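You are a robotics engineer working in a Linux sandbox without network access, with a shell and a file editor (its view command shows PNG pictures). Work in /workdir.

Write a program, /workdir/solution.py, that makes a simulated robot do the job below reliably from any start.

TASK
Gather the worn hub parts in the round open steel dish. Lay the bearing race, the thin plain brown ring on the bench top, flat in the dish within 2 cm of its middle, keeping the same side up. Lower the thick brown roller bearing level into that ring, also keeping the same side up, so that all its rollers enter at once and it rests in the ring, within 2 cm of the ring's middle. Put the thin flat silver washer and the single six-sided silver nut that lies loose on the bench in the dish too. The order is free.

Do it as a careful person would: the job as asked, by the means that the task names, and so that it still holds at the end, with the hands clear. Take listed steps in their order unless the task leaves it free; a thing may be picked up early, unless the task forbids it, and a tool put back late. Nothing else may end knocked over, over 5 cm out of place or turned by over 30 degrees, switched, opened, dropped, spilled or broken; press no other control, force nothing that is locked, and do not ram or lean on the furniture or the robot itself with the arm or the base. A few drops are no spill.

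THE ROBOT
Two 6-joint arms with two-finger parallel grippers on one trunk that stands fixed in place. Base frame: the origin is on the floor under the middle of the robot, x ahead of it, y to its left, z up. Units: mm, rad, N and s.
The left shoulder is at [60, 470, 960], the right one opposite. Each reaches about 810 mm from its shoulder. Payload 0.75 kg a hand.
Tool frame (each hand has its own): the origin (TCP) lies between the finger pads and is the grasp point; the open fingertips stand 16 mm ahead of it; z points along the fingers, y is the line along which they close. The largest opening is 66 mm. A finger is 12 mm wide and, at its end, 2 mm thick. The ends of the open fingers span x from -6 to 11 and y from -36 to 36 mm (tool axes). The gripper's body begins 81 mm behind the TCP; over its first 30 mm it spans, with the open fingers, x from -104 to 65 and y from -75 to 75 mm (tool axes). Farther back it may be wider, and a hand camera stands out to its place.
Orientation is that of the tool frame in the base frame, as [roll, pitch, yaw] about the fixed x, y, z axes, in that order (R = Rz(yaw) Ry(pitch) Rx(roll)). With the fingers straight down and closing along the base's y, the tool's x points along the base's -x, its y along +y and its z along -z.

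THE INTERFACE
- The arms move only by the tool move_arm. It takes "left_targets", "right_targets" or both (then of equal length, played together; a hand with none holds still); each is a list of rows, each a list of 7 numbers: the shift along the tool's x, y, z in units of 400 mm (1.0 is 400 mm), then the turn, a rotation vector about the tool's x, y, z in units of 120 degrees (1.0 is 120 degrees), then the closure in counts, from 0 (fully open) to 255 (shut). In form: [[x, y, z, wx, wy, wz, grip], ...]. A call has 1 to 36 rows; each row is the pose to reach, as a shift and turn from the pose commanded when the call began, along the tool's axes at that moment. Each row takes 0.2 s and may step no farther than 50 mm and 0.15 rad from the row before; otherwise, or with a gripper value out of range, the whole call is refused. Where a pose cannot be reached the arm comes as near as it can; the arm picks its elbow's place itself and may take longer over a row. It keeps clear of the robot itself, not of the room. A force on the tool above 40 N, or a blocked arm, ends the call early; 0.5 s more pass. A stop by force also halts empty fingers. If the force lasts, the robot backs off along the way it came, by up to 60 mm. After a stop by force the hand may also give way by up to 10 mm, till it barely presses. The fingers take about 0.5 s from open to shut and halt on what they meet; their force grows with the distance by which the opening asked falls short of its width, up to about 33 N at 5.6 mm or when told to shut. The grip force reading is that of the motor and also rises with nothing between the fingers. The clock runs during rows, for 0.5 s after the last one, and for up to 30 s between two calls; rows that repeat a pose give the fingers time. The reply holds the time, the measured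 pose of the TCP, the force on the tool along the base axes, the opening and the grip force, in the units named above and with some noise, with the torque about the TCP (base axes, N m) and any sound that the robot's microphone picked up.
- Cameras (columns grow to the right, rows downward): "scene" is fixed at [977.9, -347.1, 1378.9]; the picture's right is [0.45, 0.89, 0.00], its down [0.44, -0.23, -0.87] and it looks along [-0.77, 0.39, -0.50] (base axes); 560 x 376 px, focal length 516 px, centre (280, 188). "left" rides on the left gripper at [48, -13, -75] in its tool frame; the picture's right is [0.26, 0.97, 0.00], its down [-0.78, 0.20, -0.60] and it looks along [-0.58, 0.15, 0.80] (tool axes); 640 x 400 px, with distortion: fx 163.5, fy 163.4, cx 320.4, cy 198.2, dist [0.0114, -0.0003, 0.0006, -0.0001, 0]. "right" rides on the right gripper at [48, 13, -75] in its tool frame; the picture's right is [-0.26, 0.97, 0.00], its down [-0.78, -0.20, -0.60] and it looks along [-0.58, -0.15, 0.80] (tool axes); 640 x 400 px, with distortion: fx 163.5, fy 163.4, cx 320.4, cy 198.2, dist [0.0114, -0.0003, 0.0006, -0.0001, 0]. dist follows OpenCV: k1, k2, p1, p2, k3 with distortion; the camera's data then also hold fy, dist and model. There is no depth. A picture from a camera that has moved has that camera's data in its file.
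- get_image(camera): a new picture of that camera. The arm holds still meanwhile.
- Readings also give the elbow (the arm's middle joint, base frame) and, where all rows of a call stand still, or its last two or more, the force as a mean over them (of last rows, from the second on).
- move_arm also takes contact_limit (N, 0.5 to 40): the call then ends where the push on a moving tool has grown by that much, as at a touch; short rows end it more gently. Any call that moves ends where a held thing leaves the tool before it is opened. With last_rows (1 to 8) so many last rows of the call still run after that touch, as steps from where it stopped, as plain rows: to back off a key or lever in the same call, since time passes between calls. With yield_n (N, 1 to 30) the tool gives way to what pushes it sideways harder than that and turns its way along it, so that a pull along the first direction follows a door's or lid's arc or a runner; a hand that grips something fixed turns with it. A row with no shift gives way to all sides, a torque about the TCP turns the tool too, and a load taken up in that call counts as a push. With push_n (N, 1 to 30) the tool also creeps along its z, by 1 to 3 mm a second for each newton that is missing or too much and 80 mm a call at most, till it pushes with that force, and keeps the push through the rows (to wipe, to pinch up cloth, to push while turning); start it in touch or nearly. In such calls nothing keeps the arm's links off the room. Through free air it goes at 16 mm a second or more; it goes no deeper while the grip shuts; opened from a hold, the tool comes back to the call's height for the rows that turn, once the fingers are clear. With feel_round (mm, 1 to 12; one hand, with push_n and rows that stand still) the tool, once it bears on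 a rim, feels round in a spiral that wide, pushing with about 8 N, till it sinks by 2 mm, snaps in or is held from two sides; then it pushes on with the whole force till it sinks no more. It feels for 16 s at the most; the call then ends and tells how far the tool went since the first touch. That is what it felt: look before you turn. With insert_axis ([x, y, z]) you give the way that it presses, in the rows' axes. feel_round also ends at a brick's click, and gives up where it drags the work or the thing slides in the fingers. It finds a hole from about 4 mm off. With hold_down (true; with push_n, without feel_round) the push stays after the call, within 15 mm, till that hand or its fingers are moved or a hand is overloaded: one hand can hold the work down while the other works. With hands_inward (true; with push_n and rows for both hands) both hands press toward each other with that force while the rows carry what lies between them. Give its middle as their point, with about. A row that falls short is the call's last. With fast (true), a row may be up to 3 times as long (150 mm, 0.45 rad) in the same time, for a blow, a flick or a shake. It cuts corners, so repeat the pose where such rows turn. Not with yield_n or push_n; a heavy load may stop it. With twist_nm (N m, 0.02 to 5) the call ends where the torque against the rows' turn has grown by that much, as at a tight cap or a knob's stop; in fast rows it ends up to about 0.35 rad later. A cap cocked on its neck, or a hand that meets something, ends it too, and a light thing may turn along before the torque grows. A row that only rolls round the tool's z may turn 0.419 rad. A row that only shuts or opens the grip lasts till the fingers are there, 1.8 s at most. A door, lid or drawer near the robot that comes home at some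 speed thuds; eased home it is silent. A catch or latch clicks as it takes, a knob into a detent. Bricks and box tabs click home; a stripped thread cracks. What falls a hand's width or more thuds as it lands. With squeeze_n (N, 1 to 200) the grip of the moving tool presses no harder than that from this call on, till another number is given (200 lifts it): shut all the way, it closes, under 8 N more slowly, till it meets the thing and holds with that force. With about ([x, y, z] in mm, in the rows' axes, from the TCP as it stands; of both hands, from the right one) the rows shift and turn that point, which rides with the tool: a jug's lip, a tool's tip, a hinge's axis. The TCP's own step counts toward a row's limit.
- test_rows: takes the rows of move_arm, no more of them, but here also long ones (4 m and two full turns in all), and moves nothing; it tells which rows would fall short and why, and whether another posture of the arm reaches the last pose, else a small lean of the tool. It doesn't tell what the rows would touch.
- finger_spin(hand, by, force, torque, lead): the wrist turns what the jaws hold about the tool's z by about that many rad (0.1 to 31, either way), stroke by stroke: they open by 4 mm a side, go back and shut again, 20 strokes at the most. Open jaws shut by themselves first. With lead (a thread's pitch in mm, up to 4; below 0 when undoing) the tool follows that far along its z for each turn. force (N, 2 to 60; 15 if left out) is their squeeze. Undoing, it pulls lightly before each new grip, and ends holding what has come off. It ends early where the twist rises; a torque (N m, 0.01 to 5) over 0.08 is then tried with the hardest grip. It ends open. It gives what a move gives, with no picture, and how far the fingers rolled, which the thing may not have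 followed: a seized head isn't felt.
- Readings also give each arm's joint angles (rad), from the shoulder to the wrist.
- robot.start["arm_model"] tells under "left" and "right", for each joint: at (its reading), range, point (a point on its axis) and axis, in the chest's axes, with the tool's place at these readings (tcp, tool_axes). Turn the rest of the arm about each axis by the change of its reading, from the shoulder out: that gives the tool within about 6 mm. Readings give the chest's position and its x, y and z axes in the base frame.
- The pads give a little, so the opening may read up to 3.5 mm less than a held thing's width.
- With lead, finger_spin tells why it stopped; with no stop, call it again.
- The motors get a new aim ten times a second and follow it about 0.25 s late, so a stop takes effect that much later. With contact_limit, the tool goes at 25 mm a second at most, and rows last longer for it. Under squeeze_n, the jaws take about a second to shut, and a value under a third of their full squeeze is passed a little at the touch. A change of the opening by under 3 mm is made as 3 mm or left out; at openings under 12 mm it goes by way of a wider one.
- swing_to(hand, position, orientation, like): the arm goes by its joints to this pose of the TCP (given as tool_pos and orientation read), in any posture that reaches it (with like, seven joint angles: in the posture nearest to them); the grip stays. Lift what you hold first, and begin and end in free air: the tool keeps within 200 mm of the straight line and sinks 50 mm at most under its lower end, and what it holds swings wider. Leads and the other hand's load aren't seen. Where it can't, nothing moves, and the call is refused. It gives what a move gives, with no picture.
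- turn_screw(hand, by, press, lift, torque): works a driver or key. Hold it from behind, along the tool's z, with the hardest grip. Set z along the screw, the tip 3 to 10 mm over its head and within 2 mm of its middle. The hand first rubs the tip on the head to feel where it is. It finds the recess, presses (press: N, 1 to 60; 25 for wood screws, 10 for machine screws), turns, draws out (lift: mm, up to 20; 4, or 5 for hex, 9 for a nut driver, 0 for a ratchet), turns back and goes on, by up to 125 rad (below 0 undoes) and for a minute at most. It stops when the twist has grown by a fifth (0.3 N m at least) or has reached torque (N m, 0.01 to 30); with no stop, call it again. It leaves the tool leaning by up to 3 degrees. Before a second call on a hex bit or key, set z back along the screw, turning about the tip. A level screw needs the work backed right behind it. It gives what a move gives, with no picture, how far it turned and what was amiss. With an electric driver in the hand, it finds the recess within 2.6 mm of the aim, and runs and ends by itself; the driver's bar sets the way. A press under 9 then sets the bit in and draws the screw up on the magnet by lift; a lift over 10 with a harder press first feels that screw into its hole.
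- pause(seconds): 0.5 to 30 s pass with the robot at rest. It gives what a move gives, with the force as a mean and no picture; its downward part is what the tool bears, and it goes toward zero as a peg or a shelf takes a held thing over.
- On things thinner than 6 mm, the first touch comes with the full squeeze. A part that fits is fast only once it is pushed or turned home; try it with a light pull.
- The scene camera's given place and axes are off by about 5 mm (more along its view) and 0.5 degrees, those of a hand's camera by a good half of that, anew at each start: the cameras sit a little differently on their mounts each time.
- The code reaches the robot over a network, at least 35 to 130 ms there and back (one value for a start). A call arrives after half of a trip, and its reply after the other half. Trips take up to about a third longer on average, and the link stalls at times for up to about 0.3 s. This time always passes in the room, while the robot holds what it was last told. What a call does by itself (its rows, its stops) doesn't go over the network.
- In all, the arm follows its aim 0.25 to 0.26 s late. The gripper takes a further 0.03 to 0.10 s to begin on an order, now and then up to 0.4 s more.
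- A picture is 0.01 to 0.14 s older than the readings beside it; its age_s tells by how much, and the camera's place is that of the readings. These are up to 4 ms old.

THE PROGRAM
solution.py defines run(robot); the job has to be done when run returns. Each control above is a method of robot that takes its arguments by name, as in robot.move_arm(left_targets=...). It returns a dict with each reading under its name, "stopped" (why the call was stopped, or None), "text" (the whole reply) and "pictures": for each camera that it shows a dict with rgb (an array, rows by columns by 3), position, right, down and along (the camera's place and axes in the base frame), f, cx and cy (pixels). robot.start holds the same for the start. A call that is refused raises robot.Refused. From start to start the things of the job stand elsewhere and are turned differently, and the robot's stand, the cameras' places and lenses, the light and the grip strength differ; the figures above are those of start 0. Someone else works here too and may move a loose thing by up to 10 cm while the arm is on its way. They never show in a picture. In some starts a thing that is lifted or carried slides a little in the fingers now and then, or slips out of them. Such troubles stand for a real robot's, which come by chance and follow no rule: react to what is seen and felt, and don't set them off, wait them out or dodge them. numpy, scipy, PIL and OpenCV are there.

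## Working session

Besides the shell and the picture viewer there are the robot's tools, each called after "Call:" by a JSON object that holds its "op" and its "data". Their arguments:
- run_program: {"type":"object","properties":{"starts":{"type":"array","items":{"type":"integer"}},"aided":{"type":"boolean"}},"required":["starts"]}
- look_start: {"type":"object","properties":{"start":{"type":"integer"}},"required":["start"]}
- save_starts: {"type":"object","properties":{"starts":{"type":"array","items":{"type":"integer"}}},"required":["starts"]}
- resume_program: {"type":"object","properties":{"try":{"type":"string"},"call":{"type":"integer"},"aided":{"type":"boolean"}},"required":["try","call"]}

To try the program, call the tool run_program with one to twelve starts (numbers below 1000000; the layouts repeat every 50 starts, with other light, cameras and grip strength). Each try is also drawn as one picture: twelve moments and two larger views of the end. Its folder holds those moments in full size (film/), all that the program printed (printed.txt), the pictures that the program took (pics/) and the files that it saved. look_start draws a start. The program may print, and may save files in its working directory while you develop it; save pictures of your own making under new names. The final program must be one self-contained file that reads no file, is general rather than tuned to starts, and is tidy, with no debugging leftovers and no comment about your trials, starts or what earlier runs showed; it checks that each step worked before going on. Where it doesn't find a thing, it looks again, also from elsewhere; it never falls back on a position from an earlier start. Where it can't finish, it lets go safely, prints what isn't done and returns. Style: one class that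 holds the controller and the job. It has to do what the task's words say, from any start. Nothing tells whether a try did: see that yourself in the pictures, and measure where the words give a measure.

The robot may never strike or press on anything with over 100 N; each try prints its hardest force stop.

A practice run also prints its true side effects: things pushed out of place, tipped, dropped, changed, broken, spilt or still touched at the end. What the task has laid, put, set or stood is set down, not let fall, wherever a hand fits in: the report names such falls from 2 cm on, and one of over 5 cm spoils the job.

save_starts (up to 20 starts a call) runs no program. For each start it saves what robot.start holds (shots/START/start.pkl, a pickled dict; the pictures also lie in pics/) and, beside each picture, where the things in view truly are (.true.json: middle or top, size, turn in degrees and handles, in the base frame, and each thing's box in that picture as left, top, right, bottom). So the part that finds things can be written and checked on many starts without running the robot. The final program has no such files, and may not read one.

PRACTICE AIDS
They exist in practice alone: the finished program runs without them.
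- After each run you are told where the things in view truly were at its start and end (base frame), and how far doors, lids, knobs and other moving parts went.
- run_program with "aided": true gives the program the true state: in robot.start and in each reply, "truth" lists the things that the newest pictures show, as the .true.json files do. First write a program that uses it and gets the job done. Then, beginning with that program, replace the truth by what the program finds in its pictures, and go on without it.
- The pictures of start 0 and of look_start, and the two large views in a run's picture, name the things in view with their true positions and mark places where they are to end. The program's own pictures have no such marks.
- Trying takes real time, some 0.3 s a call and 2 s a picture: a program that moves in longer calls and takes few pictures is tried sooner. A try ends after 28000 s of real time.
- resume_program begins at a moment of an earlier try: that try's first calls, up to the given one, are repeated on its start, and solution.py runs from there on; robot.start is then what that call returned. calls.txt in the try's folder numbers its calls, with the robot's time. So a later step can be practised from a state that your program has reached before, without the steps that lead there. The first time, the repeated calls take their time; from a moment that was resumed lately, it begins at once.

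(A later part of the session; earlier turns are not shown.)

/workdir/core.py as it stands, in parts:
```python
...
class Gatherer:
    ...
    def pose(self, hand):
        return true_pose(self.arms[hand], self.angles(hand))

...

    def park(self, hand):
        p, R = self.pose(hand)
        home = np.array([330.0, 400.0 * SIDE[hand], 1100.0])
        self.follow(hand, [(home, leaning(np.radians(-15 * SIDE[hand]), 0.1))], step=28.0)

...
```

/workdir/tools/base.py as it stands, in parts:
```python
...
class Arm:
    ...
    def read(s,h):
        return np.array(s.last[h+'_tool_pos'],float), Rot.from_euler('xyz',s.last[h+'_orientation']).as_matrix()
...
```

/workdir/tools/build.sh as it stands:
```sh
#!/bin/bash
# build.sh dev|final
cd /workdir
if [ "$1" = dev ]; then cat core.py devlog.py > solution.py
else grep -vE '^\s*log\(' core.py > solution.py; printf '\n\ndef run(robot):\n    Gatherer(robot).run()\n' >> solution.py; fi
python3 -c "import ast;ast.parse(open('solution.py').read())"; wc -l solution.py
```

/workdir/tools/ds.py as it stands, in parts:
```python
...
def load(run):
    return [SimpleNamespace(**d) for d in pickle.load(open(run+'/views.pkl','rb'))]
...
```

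```bash
cd /workdir && python3 - <<'E'
s=open('core.py').read()
s=s.replace('''    def park(self, hand):
        p, R = self.pose(hand)
''','''    def park(self, hand):
''')
open('core.py','w').write(s)
E
cp core.py tools/core_v9.py; tools/build.sh final; md5sum solution.py; cp solution.py tools/final_v9.py
```

```text
1270 solution.py
4182ba9f97bfbcdd6e996392920a8597  solution.py
```

Call:
{"op": "run_program", "data": {"starts": [30], "aided": false}}

```text
start 30: the program ran to its end; ended at 1418 s after 602 calls; force stops 0; side effects: old bearing tipped; old bearing was dropped, not set down; picture: runs/042_start30/film.png
truly, at the start (base frame, mm): worn bearing race middle [450.0, 60.0, 907.0], turned -90.0 degrees; dish top [478.0, -64.0, 914.0], turned 1.0 degrees; used outer wheel bearing middle [379.0, -262.0, 908.0], turned 73.0 degrees; flat washer middle [339.0, -25.0, 901.0], turned 172.0 degrees; parts dish middle [478.0, -64.0, 921.0], turned 1.0 degrees; large hex nut middle [370.0, -150.0, 905.0], turned -90.0 degrees; hand ratchet middle [550.0, 268.0, 910.0], turned -90.0 degrees; grease brush middle [398.0, 413.0, 904.0], turned -89.0 degrees
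truly, at the end (base frame, mm): worn bearing race middle [482.0, -57.0, 921.0], turned -100.0 degrees; dish top [478.0, -64.0, 914.0], turned 0.0 degrees; flat washer middle [445.0, -94.0, 915.0], turned 180.0 degrees; parts dish middle [478.0, -64.0, 921.0], turned 0.0 degrees; large hex nut middle [478.0, -108.0, 919.0], turned -39.0 degrees; hand ratchet drive square middle [550.0, 360.0, 921.0], turned to -0.0 degrees (shut 0.0, open 360.0); hand ratchet reverse lever middle [546.0, 331.0, 919.0], turned to -30.0 degrees (shut -30.0, open 30.0); hand ratchet middle [550.0, 268.0, 910.0], turned -90.0 degrees; short socket middle [625.0, -500.0, 918.0], turned -109.0 degrees; short socket middle [633.0, -474.0, 918.0], turned -105.0 degrees; short socket middle [618.0, -524.0, 918.0], turned -35.0 degrees; short socket middle [610.0, -545.0, 917.0], turned -139.0 degrees; short socket middle [641.0, -446.0, 918.0], turned -103.0 degrees; short socket middle [604.0, -566.0, 917.0], turned -107.0 degrees; short socket middle [599.0, -586.0, 917.0], turned -131.0 degrees; socket tray middle [654.0, -468.0, 919.0], turned -105.0 degrees
truly, parts that move: hand ratchet reverse lever turns from -30 (shut) to 30 (open) degrees: -30 at the start, -30 to -30 on the way, -30 at the end; hand ratchet drive square turns from 0 (shut) to 360 (open) degrees: -0 at the start, -0 to -0 on the way, -0 at the end; cordless ratchet trigger slides from 0 (shut) to 4 (open) mm: -0 at the start, -0 to -0 on the way, -0 at the end; cordless ratchet reverse lever turns from -30 (shut) to 30 (open) degrees: -30 at the start, -30 to -30 on the way, -30 at the end; cordless ratchet drive square turns from 0 (shut) to 360 (open) degrees: 0 at the start, 0 to 0 on the way, 0 at the end
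Not in place: bearing
```

View /workdir/runs/042_start30/film.png

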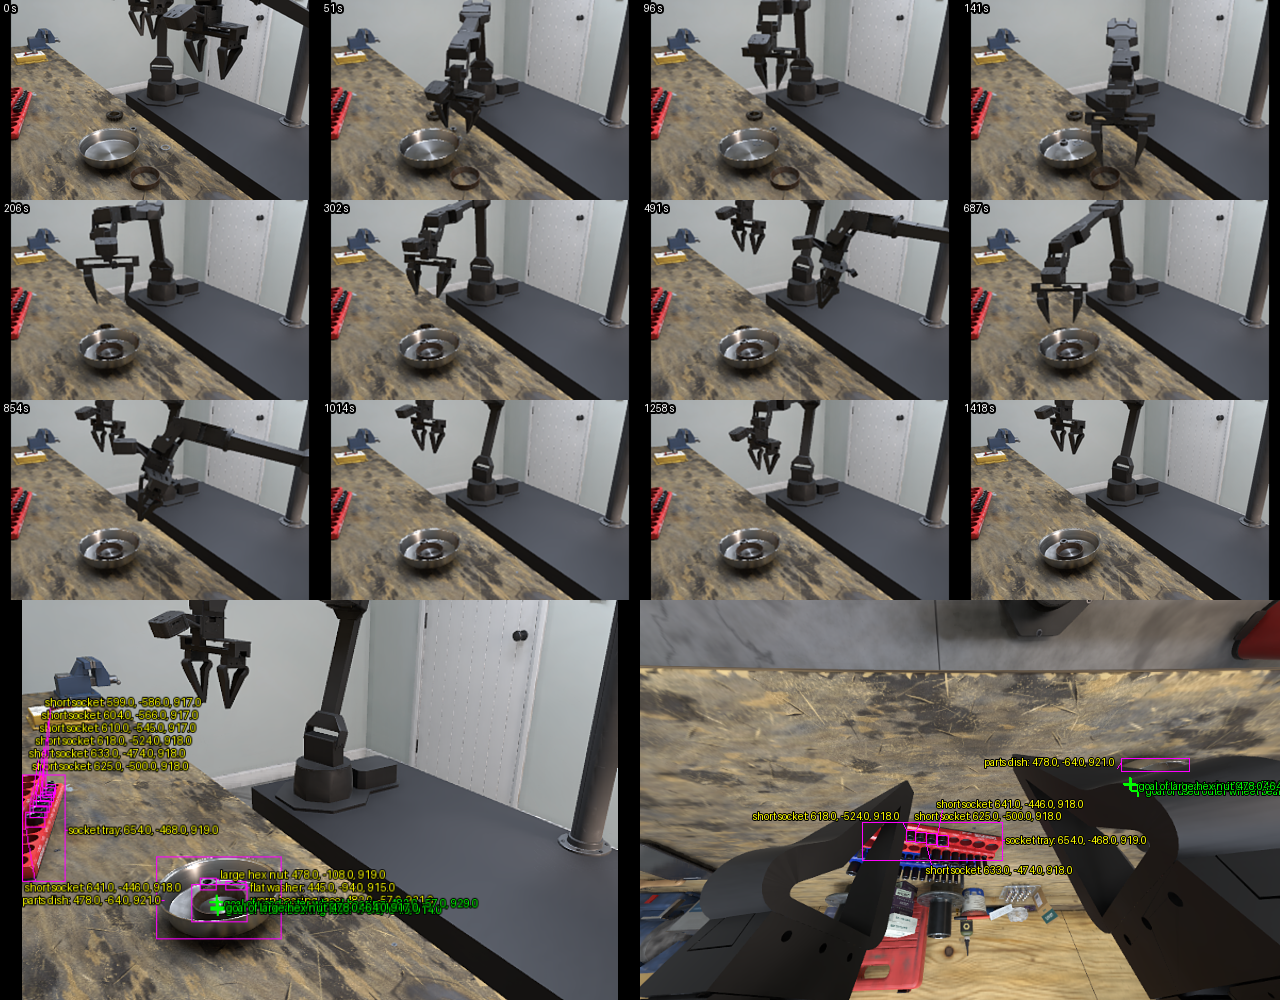

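```bash
cd /workdir/runs/042_start30 && ls . pics | head -30; cat printed.txt | head; sed -n 60,135p calls.txt | cut -c1-260
```

```text
.:
calls.txt
film
film.png
pics
printed.txt
solution.py

pics:
000_left.json
000_left.png
000_right.json
000_right.png
000_scene.json
000_scene.png
001_scene.json
001_scene.png
003_right.json
003_right.png
005_right.json
005_right.png
007_right.json
007_right.png
011_left.json
011_left.png
013_left.json
013_left.png
016_left.json
016_left.png
020_right.json
Not in place: bearing
60 107.6 s get_image
61 111.4 s move_arm
62 111.5 s get_image
63 114.1 s move_arm
64 115.7 s move_arm
65 117.0 s move_arm
66 118.2 s move_arm
67 120.0 s move_arm
68 122.4 s move_arm
69 122.5 s get_image
70 124.8 s move_arm
71 124.9 s get_image
72 126.9 s move_arm
73 127.9 s move_arm
74 129.9 s move_arm
75 132.9 s move_arm
76 134.3 s move_arm
77 134.3 s get_image
78 138.3 s move_arm
79 138.3 s get_image
80 141.4 s move_arm
81 141.5 s get_image
82 143.6 s move_arm
83 145.4 s move_arm
84 146.8 s move_arm
85 147.9 s move_arm
86 149.7 s move_arm
87 152.3 s move_arm
88 152.4 s get_image
89 154.3 s move_arm
90 155.9 s move_arm
91 155.9 s get_image
92 158.2 s move_arm
93 159.2 s move_arm
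94 160.2 s move_arm
95 161.8 s move_arm
96 164.6 s move_arm
97 166.2 s move_arm
98 166.2 s get_image
99 170.1 s move_arm
100 170.1 s get_image
101 173.3 s move_arm
102 173.3 s get_image
103 175.3 s move_arm
104 176.9 s move_arm
105 178.3 s move_arm
106 179.4 s move_arm
107 181.6 s move_arm
108 184.6 s move_arm
109 186.1 s move_arm
110 188.5 s move_arm
111 189.7 s move_arm
112 191.7 s move_arm
113 191.8 s get_image
114 195.5 s move_arm
115 195.5 s get_image
116 205.9 s move_arm
117 205.9 s get_image
118 209.6 s move_arm
119 209.7 s get_image
120 214.2 s move_arm
121 218.6 s move_arm
122 218.7 s get_image
123 222.5 s move_arm
124 222.6 s get_image
125 236.6 s move_arm
126 236.7 s get_image
127 240.2 s move_arm
128 240.3 s get_image
129 247.8 s move_arm
130 247.9 s get_image
131 251.7 s move_arm
132 251.8 s get_image
133 262.1 s move_arm
134 264.5 s move_arm
135 264.6 s get_image
```

```bash
cd /workdir/runs/042_start30 && ls pics | grep png | sed -n 25,60p | tr '\n' ' '; python3 - <<'E'
import cv2,glob,numpy as np
fs=[glob.glob('pics/%03d_*.png'%n)[0] for n in (100,102,113,115,117,119)]
ims=[cv2.imread(f) for f in fs]
cv2.imwrite('/tmp/o.png',np.vstack([np.hstack(ims[i:i+2]) for i in (0,2,4)]))
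E
```

```text
088_right.png 095_right.png 097_right.png 100_right.png 108_right.png 111_right.png 119_right.png 122_right.png 124_right.png 137_right.png 139_right.png 142_right.png 144_right.png 148_left.png 150_left.png 153_left.png 155_left.png 157_left.png 160_left.png 163_right.png 166_right.png 168_right.png 170_right.png 173_left.png 176_left.png 178_left.png 180_left.png 184_right.png 186_right.png 197_right.png 199_right.png 201_right.png 204_right.png 207_left.png 209_left.png 212_left.png Traceback (most recent call last):
  File "<stdin>", line 2, in <module>
IndexError: list index out of range
```

View /tmp/o.png

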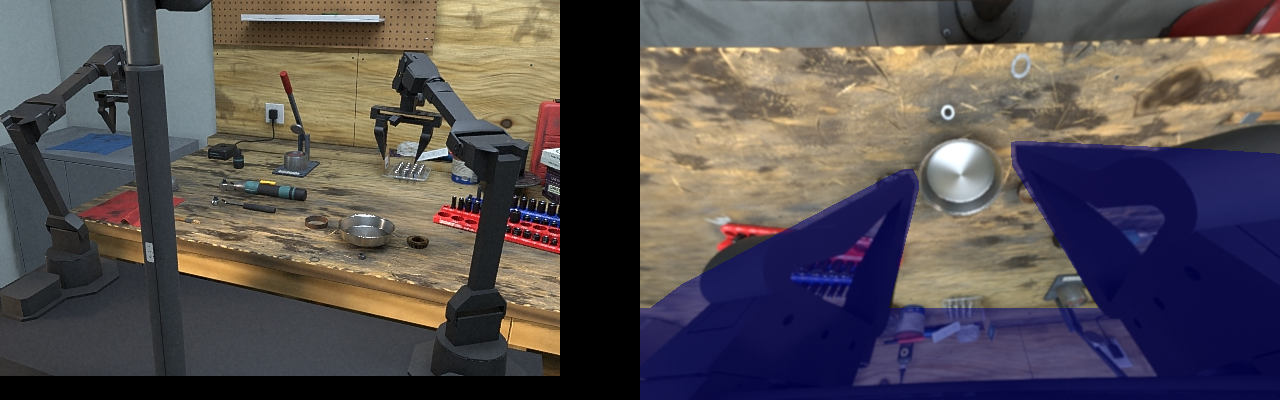

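```bash
cd /workdir/runs/042_start30 && cat > /workdir/tools/pv.py <<'E'
import sys,cv2,glob,numpy as np,json
run=sys.argv[1]
calls=[int(l.split()[0]) for l in open(run+'/calls.txt') if 'get_image' in l]
pics=sorted(f for f in glob.glob(run+'/pics/*.png') if '/000_' not in f)
ims=[]
for n in sys.argv[2:]:
    f=pics[calls.index(int(n))]; im=cv2.resize(cv2.imread(f),(640,400)); cv2.putText(im,n+' '+f.split('/')[-1],(5,15),0,0.5,(0,255,255)); ims.append(im)
if len(ims)%2: ims.append(ims[0]*0)
cv2.imwrite('/tmp/o.png',np.vstack([np.hstack(ims[i:i+2]) for i in range(0,len(ims),2)]))
print(len(calls),len(pics))
E
python3 /workdir/tools/pv.py . 100 102 113 115 117 119
```

```text
230 230
```

View /tmp/o.png

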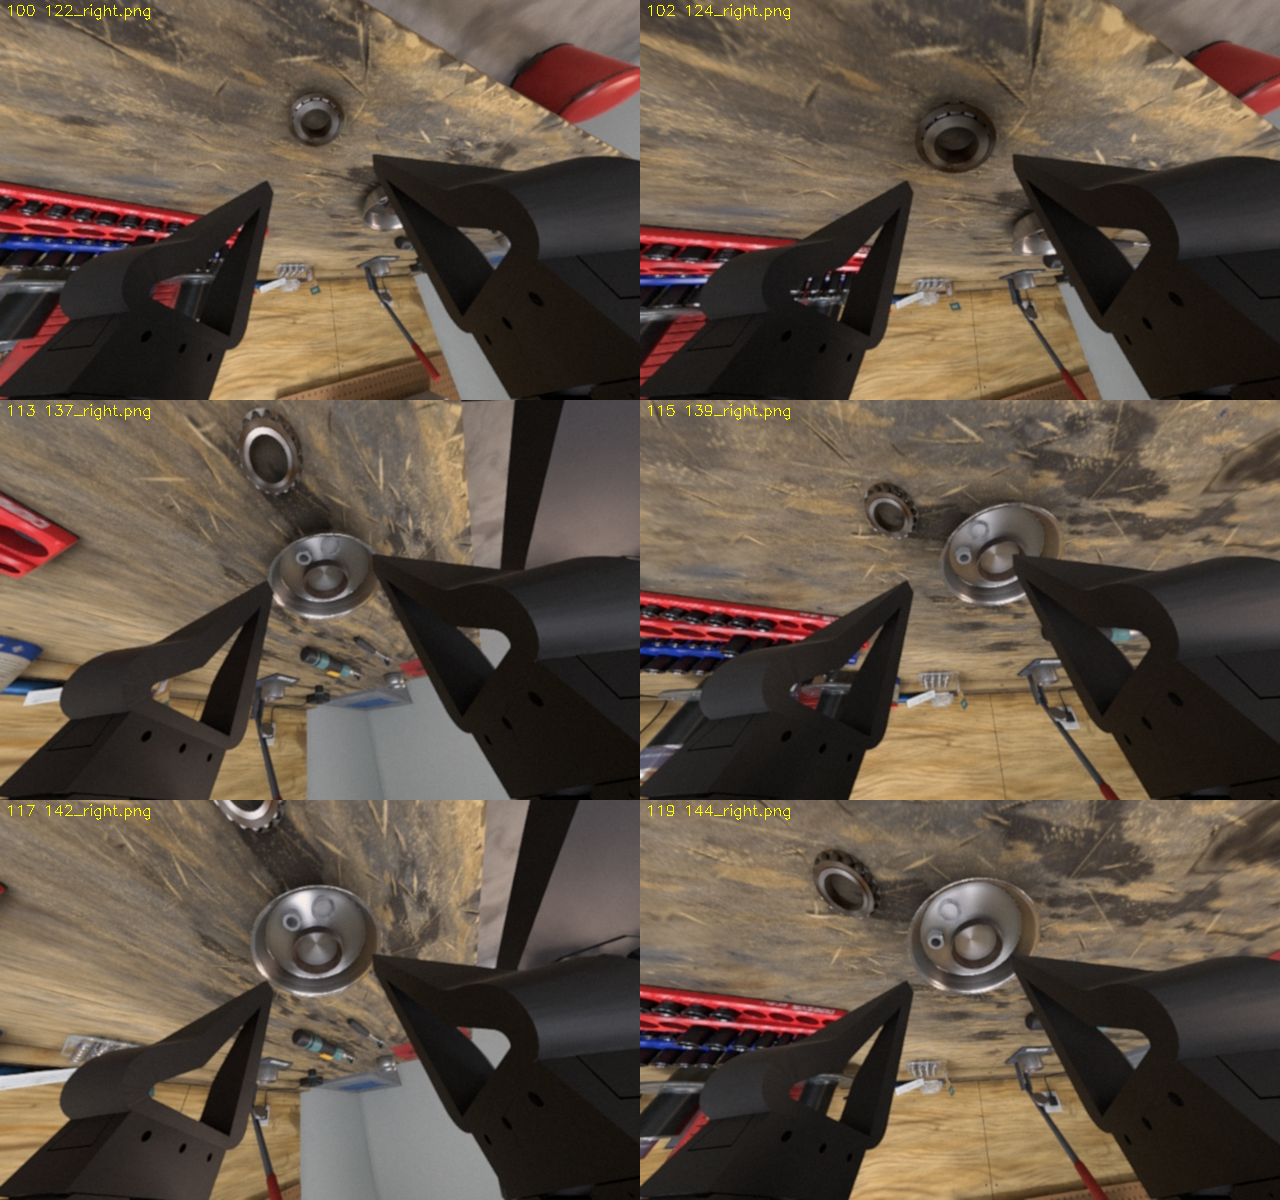

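```bash
cd /workdir && cat > solution.py <<'E'
def run(robot):
    s = robot.start
    print(s.get('stopped'), s['right_tool_pos'], s['right_orientation'], s['right_gripper_width'], s['right_grip_force'])
    print(s['text'][:600])
    r = robot.get_image(camera='right'); robot.get_image(camera='scene')
    print([t for t in r.get('truth', []) if 'bearing' in t['name']])
E
```

```text
(no output)
```

Call:
{"op": "resume_program", "data": {"try": "042_start30", "call": 108, "aided": true}}

```text
start 30: the program ran to its end; ended at 185 s after 2 calls; force stops 0; side effects: old bearing tipped; old bearing was dropped, not set down; picture: runs/043_start30/film.png
truly, at the start (base frame, mm): worn bearing race middle [450.0, 60.0, 907.0], turned -90.0 degrees; dish top [478.0, -64.0, 914.0], turned 1.0 degrees; used outer wheel bearing middle [379.0, -262.0, 908.0], turned 73.0 degrees; flat washer middle [339.0, -25.0, 901.0], turned 172.0 degrees; parts dish middle [478.0, -64.0, 921.0], turned 1.0 degrees; large hex nut middle [370.0, -150.0, 905.0], turned -90.0 degrees; hand ratchet middle [550.0, 268.0, 910.0], turned -90.0 degrees; grease brush middle [398.0, 413.0, 904.0], turned -89.0 degrees
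truly, at the end (base frame, mm): worn bearing race middle [482.0, -57.0, 921.0], turned -100.0 degrees; dish top [478.0, -64.0, 914.0], turned 0.0 degrees; used outer wheel bearing middle [437.0, -194.0, 908.0], turned -93.0 degrees; flat washer middle [445.0, -94.0, 915.0], turned 180.0 degrees; parts dish middle [478.0, -64.0, 921.0], turned 0.0 degrees; large hex nut middle [478.0, -108.0, 919.0], turned -39.0 degrees; grease brush middle [398.0, 413.0, 904.0], turned -89.0 degrees; red shop rag middle [430.0, 579.0, 903.0], its own corners [[311.0, 694.0, 901.0], [316.0, 467.0, 901.0], [549.0, 468.0, 901.0], [550.0, 694.0, 901.0]], 97% lying open; hand ratchet drive square middle [550.0, 360.0, 921.0], turned to -0.0 degrees (shut 0.0, open 360.0); hand ratchet middle [550.0, 268.0, 910.0], turned -90.0 degrees; battery pack middle [680.0, 149.0, 921.0], turned 97.0 degrees; deep socket middle [719.0, -330.0, 935.0], turned 45.0 degrees; deep socket middle [714.0, -350.0, 935.0], turned 15.0 degrees; deep socket middle [708.0, -371.0, 935.0], turned 95.0 degrees; hub dust cap middle [610.0, 580.0, 920.0], turned -90.0 degrees; cordless ratchet drive square middle [680.0, 400.0, 931.0], turned to 0.0 degrees (shut 0.0, open 360.0)
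truly, parts that move: cordless ratchet trigger slides from 0 (shut) to 4 (open) mm: -0 at the start, -0 to -0 on the way, -0 at the end; cordless ratchet drive square turns from 0 (shut) to 360 (open) degrees: 0 at the start, 0 to 0 on the way, 0 at the end; hand ratchet drive square turns from 0 (shut) to 360 (open) degrees: -0 at the start, -0 to -0 on the way, -0 at the end
stopped in row 9 (right hand): the held thing left the tool; the commanded pose is now the measured one [459.3, -96.7, 991.7] [-3.124, 0.375, -2.388] 0.0 17.9
time_s: 184.6
left_tool_pos: [326.7, 401.8, 1101.3]
left_orientation: [3.14, 0.105, 2.882]
left_wrist_force: [0.1, 0.1, 0.1]
left_wrist_torque: [-0.03, -0.01, 0.0]
left_gripper_width: 66.0
left_grip_force: 0.0
left_joint angles: [0.25, -0.337, 0.0, 1.784, 0.0, 1.59, -0.01]
left_elbow: [18.1, 480.9, 1263.0]
right_tool_pos: [459.3, -96.7, 991.7]
right_orientation: [-3.124, 0.375, -2.388]
right_wrist_force: [2.1, 2.5, 1.0]
right_wrist_torque: [-0.06, 0.17, -0.01]
right_gripper_width: 0.0
right_grip_force: 17.9
right_joint angles: [0.759, 0.415, 0.0, 1.265, -0.023, 1.087, 0.014]
right_elbow: [187.
[{'name': 'worn bearing race', 'centre': [482.0, -57.0, 921.0], 'size': [66.0, 64.0, 14.0], 'yaw': -100.0, 'tilt': 0, 'foot_top_z': [914.0, 928.0]}, {'name': 'used outer wheel bearing', 'centre': [437.0, -194.0, 908.0], 'size': [57.0, 56.0, 17.0], 'yaw': -93.0, 'tilt': 180, 'foot_top_z': [900.0, 917.0]}]
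```

Call:
{"op": "resume_program", "data": {"try": "042_start30", "call": 109, "aided": true}}

```text
start 30: the program ran to its end; ended at 186 s after 2 calls; force stops 0; side effects: old bearing tipped; old bearing was dropped, not set down; picture: runs/044_start30/film.png
truly, at the start (base frame, mm): worn bearing race middle [450.0, 60.0, 907.0], turned -90.0 degrees; dish top [478.0, -64.0, 914.0], turned 1.0 degrees; used outer wheel bearing middle [379.0, -262.0, 908.0], turned 73.0 degrees; flat washer middle [339.0, -25.0, 901.0], turned 172.0 degrees; parts dish middle [478.0, -64.0, 921.0], turned 1.0 degrees; large hex nut middle [370.0, -150.0, 905.0], turned -90.0 degrees; hand ratchet middle [550.0, 268.0, 910.0], turned -90.0 degrees; grease brush middle [398.0, 413.0, 904.0], turned -89.0 degrees
truly, at the end (base frame, mm): worn bearing race middle [482.0, -57.0, 921.0], turned -100.0 degrees; dish top [478.0, -64.0, 914.0], turned 0.0 degrees; used outer wheel bearing middle [437.0, -194.0, 908.0], turned -93.0 degrees; flat washer middle [445.0, -94.0, 915.0], turned 180.0 degrees; parts dish middle [478.0, -64.0, 921.0], turned 0.0 degrees; large hex nut middle [478.0, -108.0, 919.0], turned -39.0 degrees; grease brush middle [398.0, 413.0, 904.0], turned -89.0 degrees; red shop rag middle [430.0, 579.0, 903.0], its own corners [[311.0, 694.0, 901.0], [316.0, 467.0, 901.0], [549.0, 468.0, 901.0], [550.0, 694.0, 901.0]], 97% lying open; hand ratchet drive square middle [550.0, 360.0, 921.0], turned to -0.0 degrees (shut 0.0, open 360.0); hand ratchet middle [550.0, 268.0, 910.0], turned -90.0 degrees; battery pack middle [680.0, 149.0, 921.0], turned 97.0 degrees; deep socket middle [719.0, -330.0, 935.0], turned 45.0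 degrees; deep socket middle [714.0, -350.0, 935.0], turned 15.0 degrees; deep socket middle [708.0, -371.0, 935.0], turned 95.0 degrees; hub dust cap middle [610.0, 580.0, 920.0], turned -90.0 degrees; cordless ratchet drive square middle [680.0, 400.0, 931.0], turned to 0.0 degrees (shut 0.0, open 360.0)
truly, parts that move: hand ratchet drive square turns from 0 (shut) to 360 (open) degrees: -0 at the start, -0 to -0 on the way, -0 at the end; cordless ratchet drive square turns from 0 (shut) to 360 (open) degrees: 0 at the start, 0 to 0 on the way, 0 at the end; cordless ratchet trigger slides from 0 (shut) to 4 (open) mm: -0 at the start, -0 to -0 on the way, -0 at the end
None [459.7, -97.1, 991.8] [-3.126, 0.375, -2.388] 66.0 0.0
time_s: 186.1
left_tool_pos: [326.7, 401.8, 1101.3]
left_orientation: [3.14, 0.105, 2.882]
left_wrist_force: [0.1, 0.1, 0.1]
left_mean force: [-0.1, -0.14, -0.08]
left_wrist_torque: [0.01, 0.02, -0.01]
left_gripper_width: 66.0
left_grip_force: 0.0
left_joint angles: [0.25, -0.337, 0.0, 1.784, 0.0, 1.59, -0.01]
left_elbow: [18.0, 480.9, 1262.9]
right_tool_pos: [459.7, -97.1, 991.8]
right_orientation: [-3.126, 0.375, -2.388]
right_wrist_force: [1.5, 2.7, 0.9]
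right_mean force: [1.23, 1.25, 0.55]
right_wrist_torque: [-0.06, 0.18, -0.04]
right_gripper_width: 66.0
right_grip_force: 0.0
right_joint 
[{'name': 'worn bearing race', 'centre': [482.0, -57.0, 921.0], 'size': [66.0, 64.0, 14.0], 'yaw': -100.0, 'tilt': 0, 'foot_top_z': [914.0, 928.0]}, {'name': 'used outer wheel bearing', 'centre': [437.0, -194.0, 908.0], 'size': [57.0, 56.0, 17.0], 'yaw': -93.0, 'tilt': 180, 'foot_top_z': [900.0, 917.0]}]
```

```bash
cd /workdir && cp tools/final_v9.py solution.py; ls runs/042_start30/film runs/043_start30/film tools; python3 - <<'E'
import cv2,glob,numpy as np
fs=sorted(glob.glob('/workdir/runs/042_start30/film/*'))
ims=[cv2.imread(f) for f in fs]
print([i.shape for i in ims])
sel=[ims[k] for k in (1,2,6,8)]
sel=[cv2.resize(i,(800,int(800*i.shape[0]/i.shape[1]))) for i in sel]
cv2.imwrite('/tmp/o.png',np.vstack([np.hstack(sel[:2]),np.hstack(sel[2:])]))
import pickle
s=pickle.load(open(sorted(glob.glob('/workdir/shots/*/start.pkl'))[0],'rb'))
print(s['arm_model']['right']['range'], s['arm_model']['right']['at'])
print(np.round(s['arm_model']['right']['point']), np.round(s['arm_model']['right']['axis'],2))
E
```

```text
runs/042_start30/film:
00_0s.png
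01_51s.png
02_96s.png
03_141s.png
04_206s.png
05_302s.png
06_491s.png
07_687s.png
08_854s.png
09_1014s.png
10_1258s.png
11_1418s.png

runs/043_start30/film:
00_0s.png
01_14s.png
02_51s.png
03_61s.png
04_71s.png
05_83s.png
06_103s.png
07_118s.png
08_133s.png
09_150s.png
10_179s.png
11_185s.png

tools:
base.py
build.sh
c1.py
core_v1.py
core_v2.py
core_v3.py
core_v4.py
core_v5.py
core_v6.py
core_v7.py
core_v8.py
core_v9.py
d1.py
d10.py
d2.py
d3.py
d4.py
d5.py
d6.py
d7.py
d8.py
d9.py
ds.py
ev.py
final_v9.py
fingerfit.pkl
g1.py
inj_reseat.py
jo.py
kin.py
lagfit.py
lagopt.py
lagopt2.py
lg.sh
mont.py
o1.py
p1.py
pl.py
pv.py
rp.py
seq.py
sm.sh
t1.py
t2.py
t3.py
t4.py
tab.py
tab2.py
tf.py
tlinks.py
tr.py
tseat.py
tsurvey.py
v.py
vis.py
[(400, 640, 3), (400, 640, 3), (400, 640, 3), (400, 640, 3), (400, 640, 3), (400, 640, 3), (400, 640, 3), (400, 640, 3), (400, 640, 3), (400, 640, 3), (400, 640, 3), (400, 640, 3)]
[[-3.05433, 3.05433], [-1.81514, 1.22173], [0.0, 0.0], [0.03491, 3.10669], [-3.05433, 3.05433], [-1.8326, 2.19911], [-3.05433, 3.05433]] [1.04283, 0.20385, 0.0, 1.07669, 0.00105, 1.87256, 1.04214]
[[  60. -470.  -48.]
 [  60. -470.    0.]
 [  60. -470.    0.]
 [ 120. -367.  282.]
 [ 216. -202.  339.]
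 [ 265. -119.  368.]
 [ 264. -120.  263.]] [[ 0.    0.    1.  ]
 [-0.86  0.5   0.  ]
 [ 0.    0.    0.  ]
 [-0.86  0.5   0.  ]
 [ 0.48  0.83  0.29]
 [-0.86  0.5   0.  ]
 [-0.01 -0.01 -1.  ]]
```

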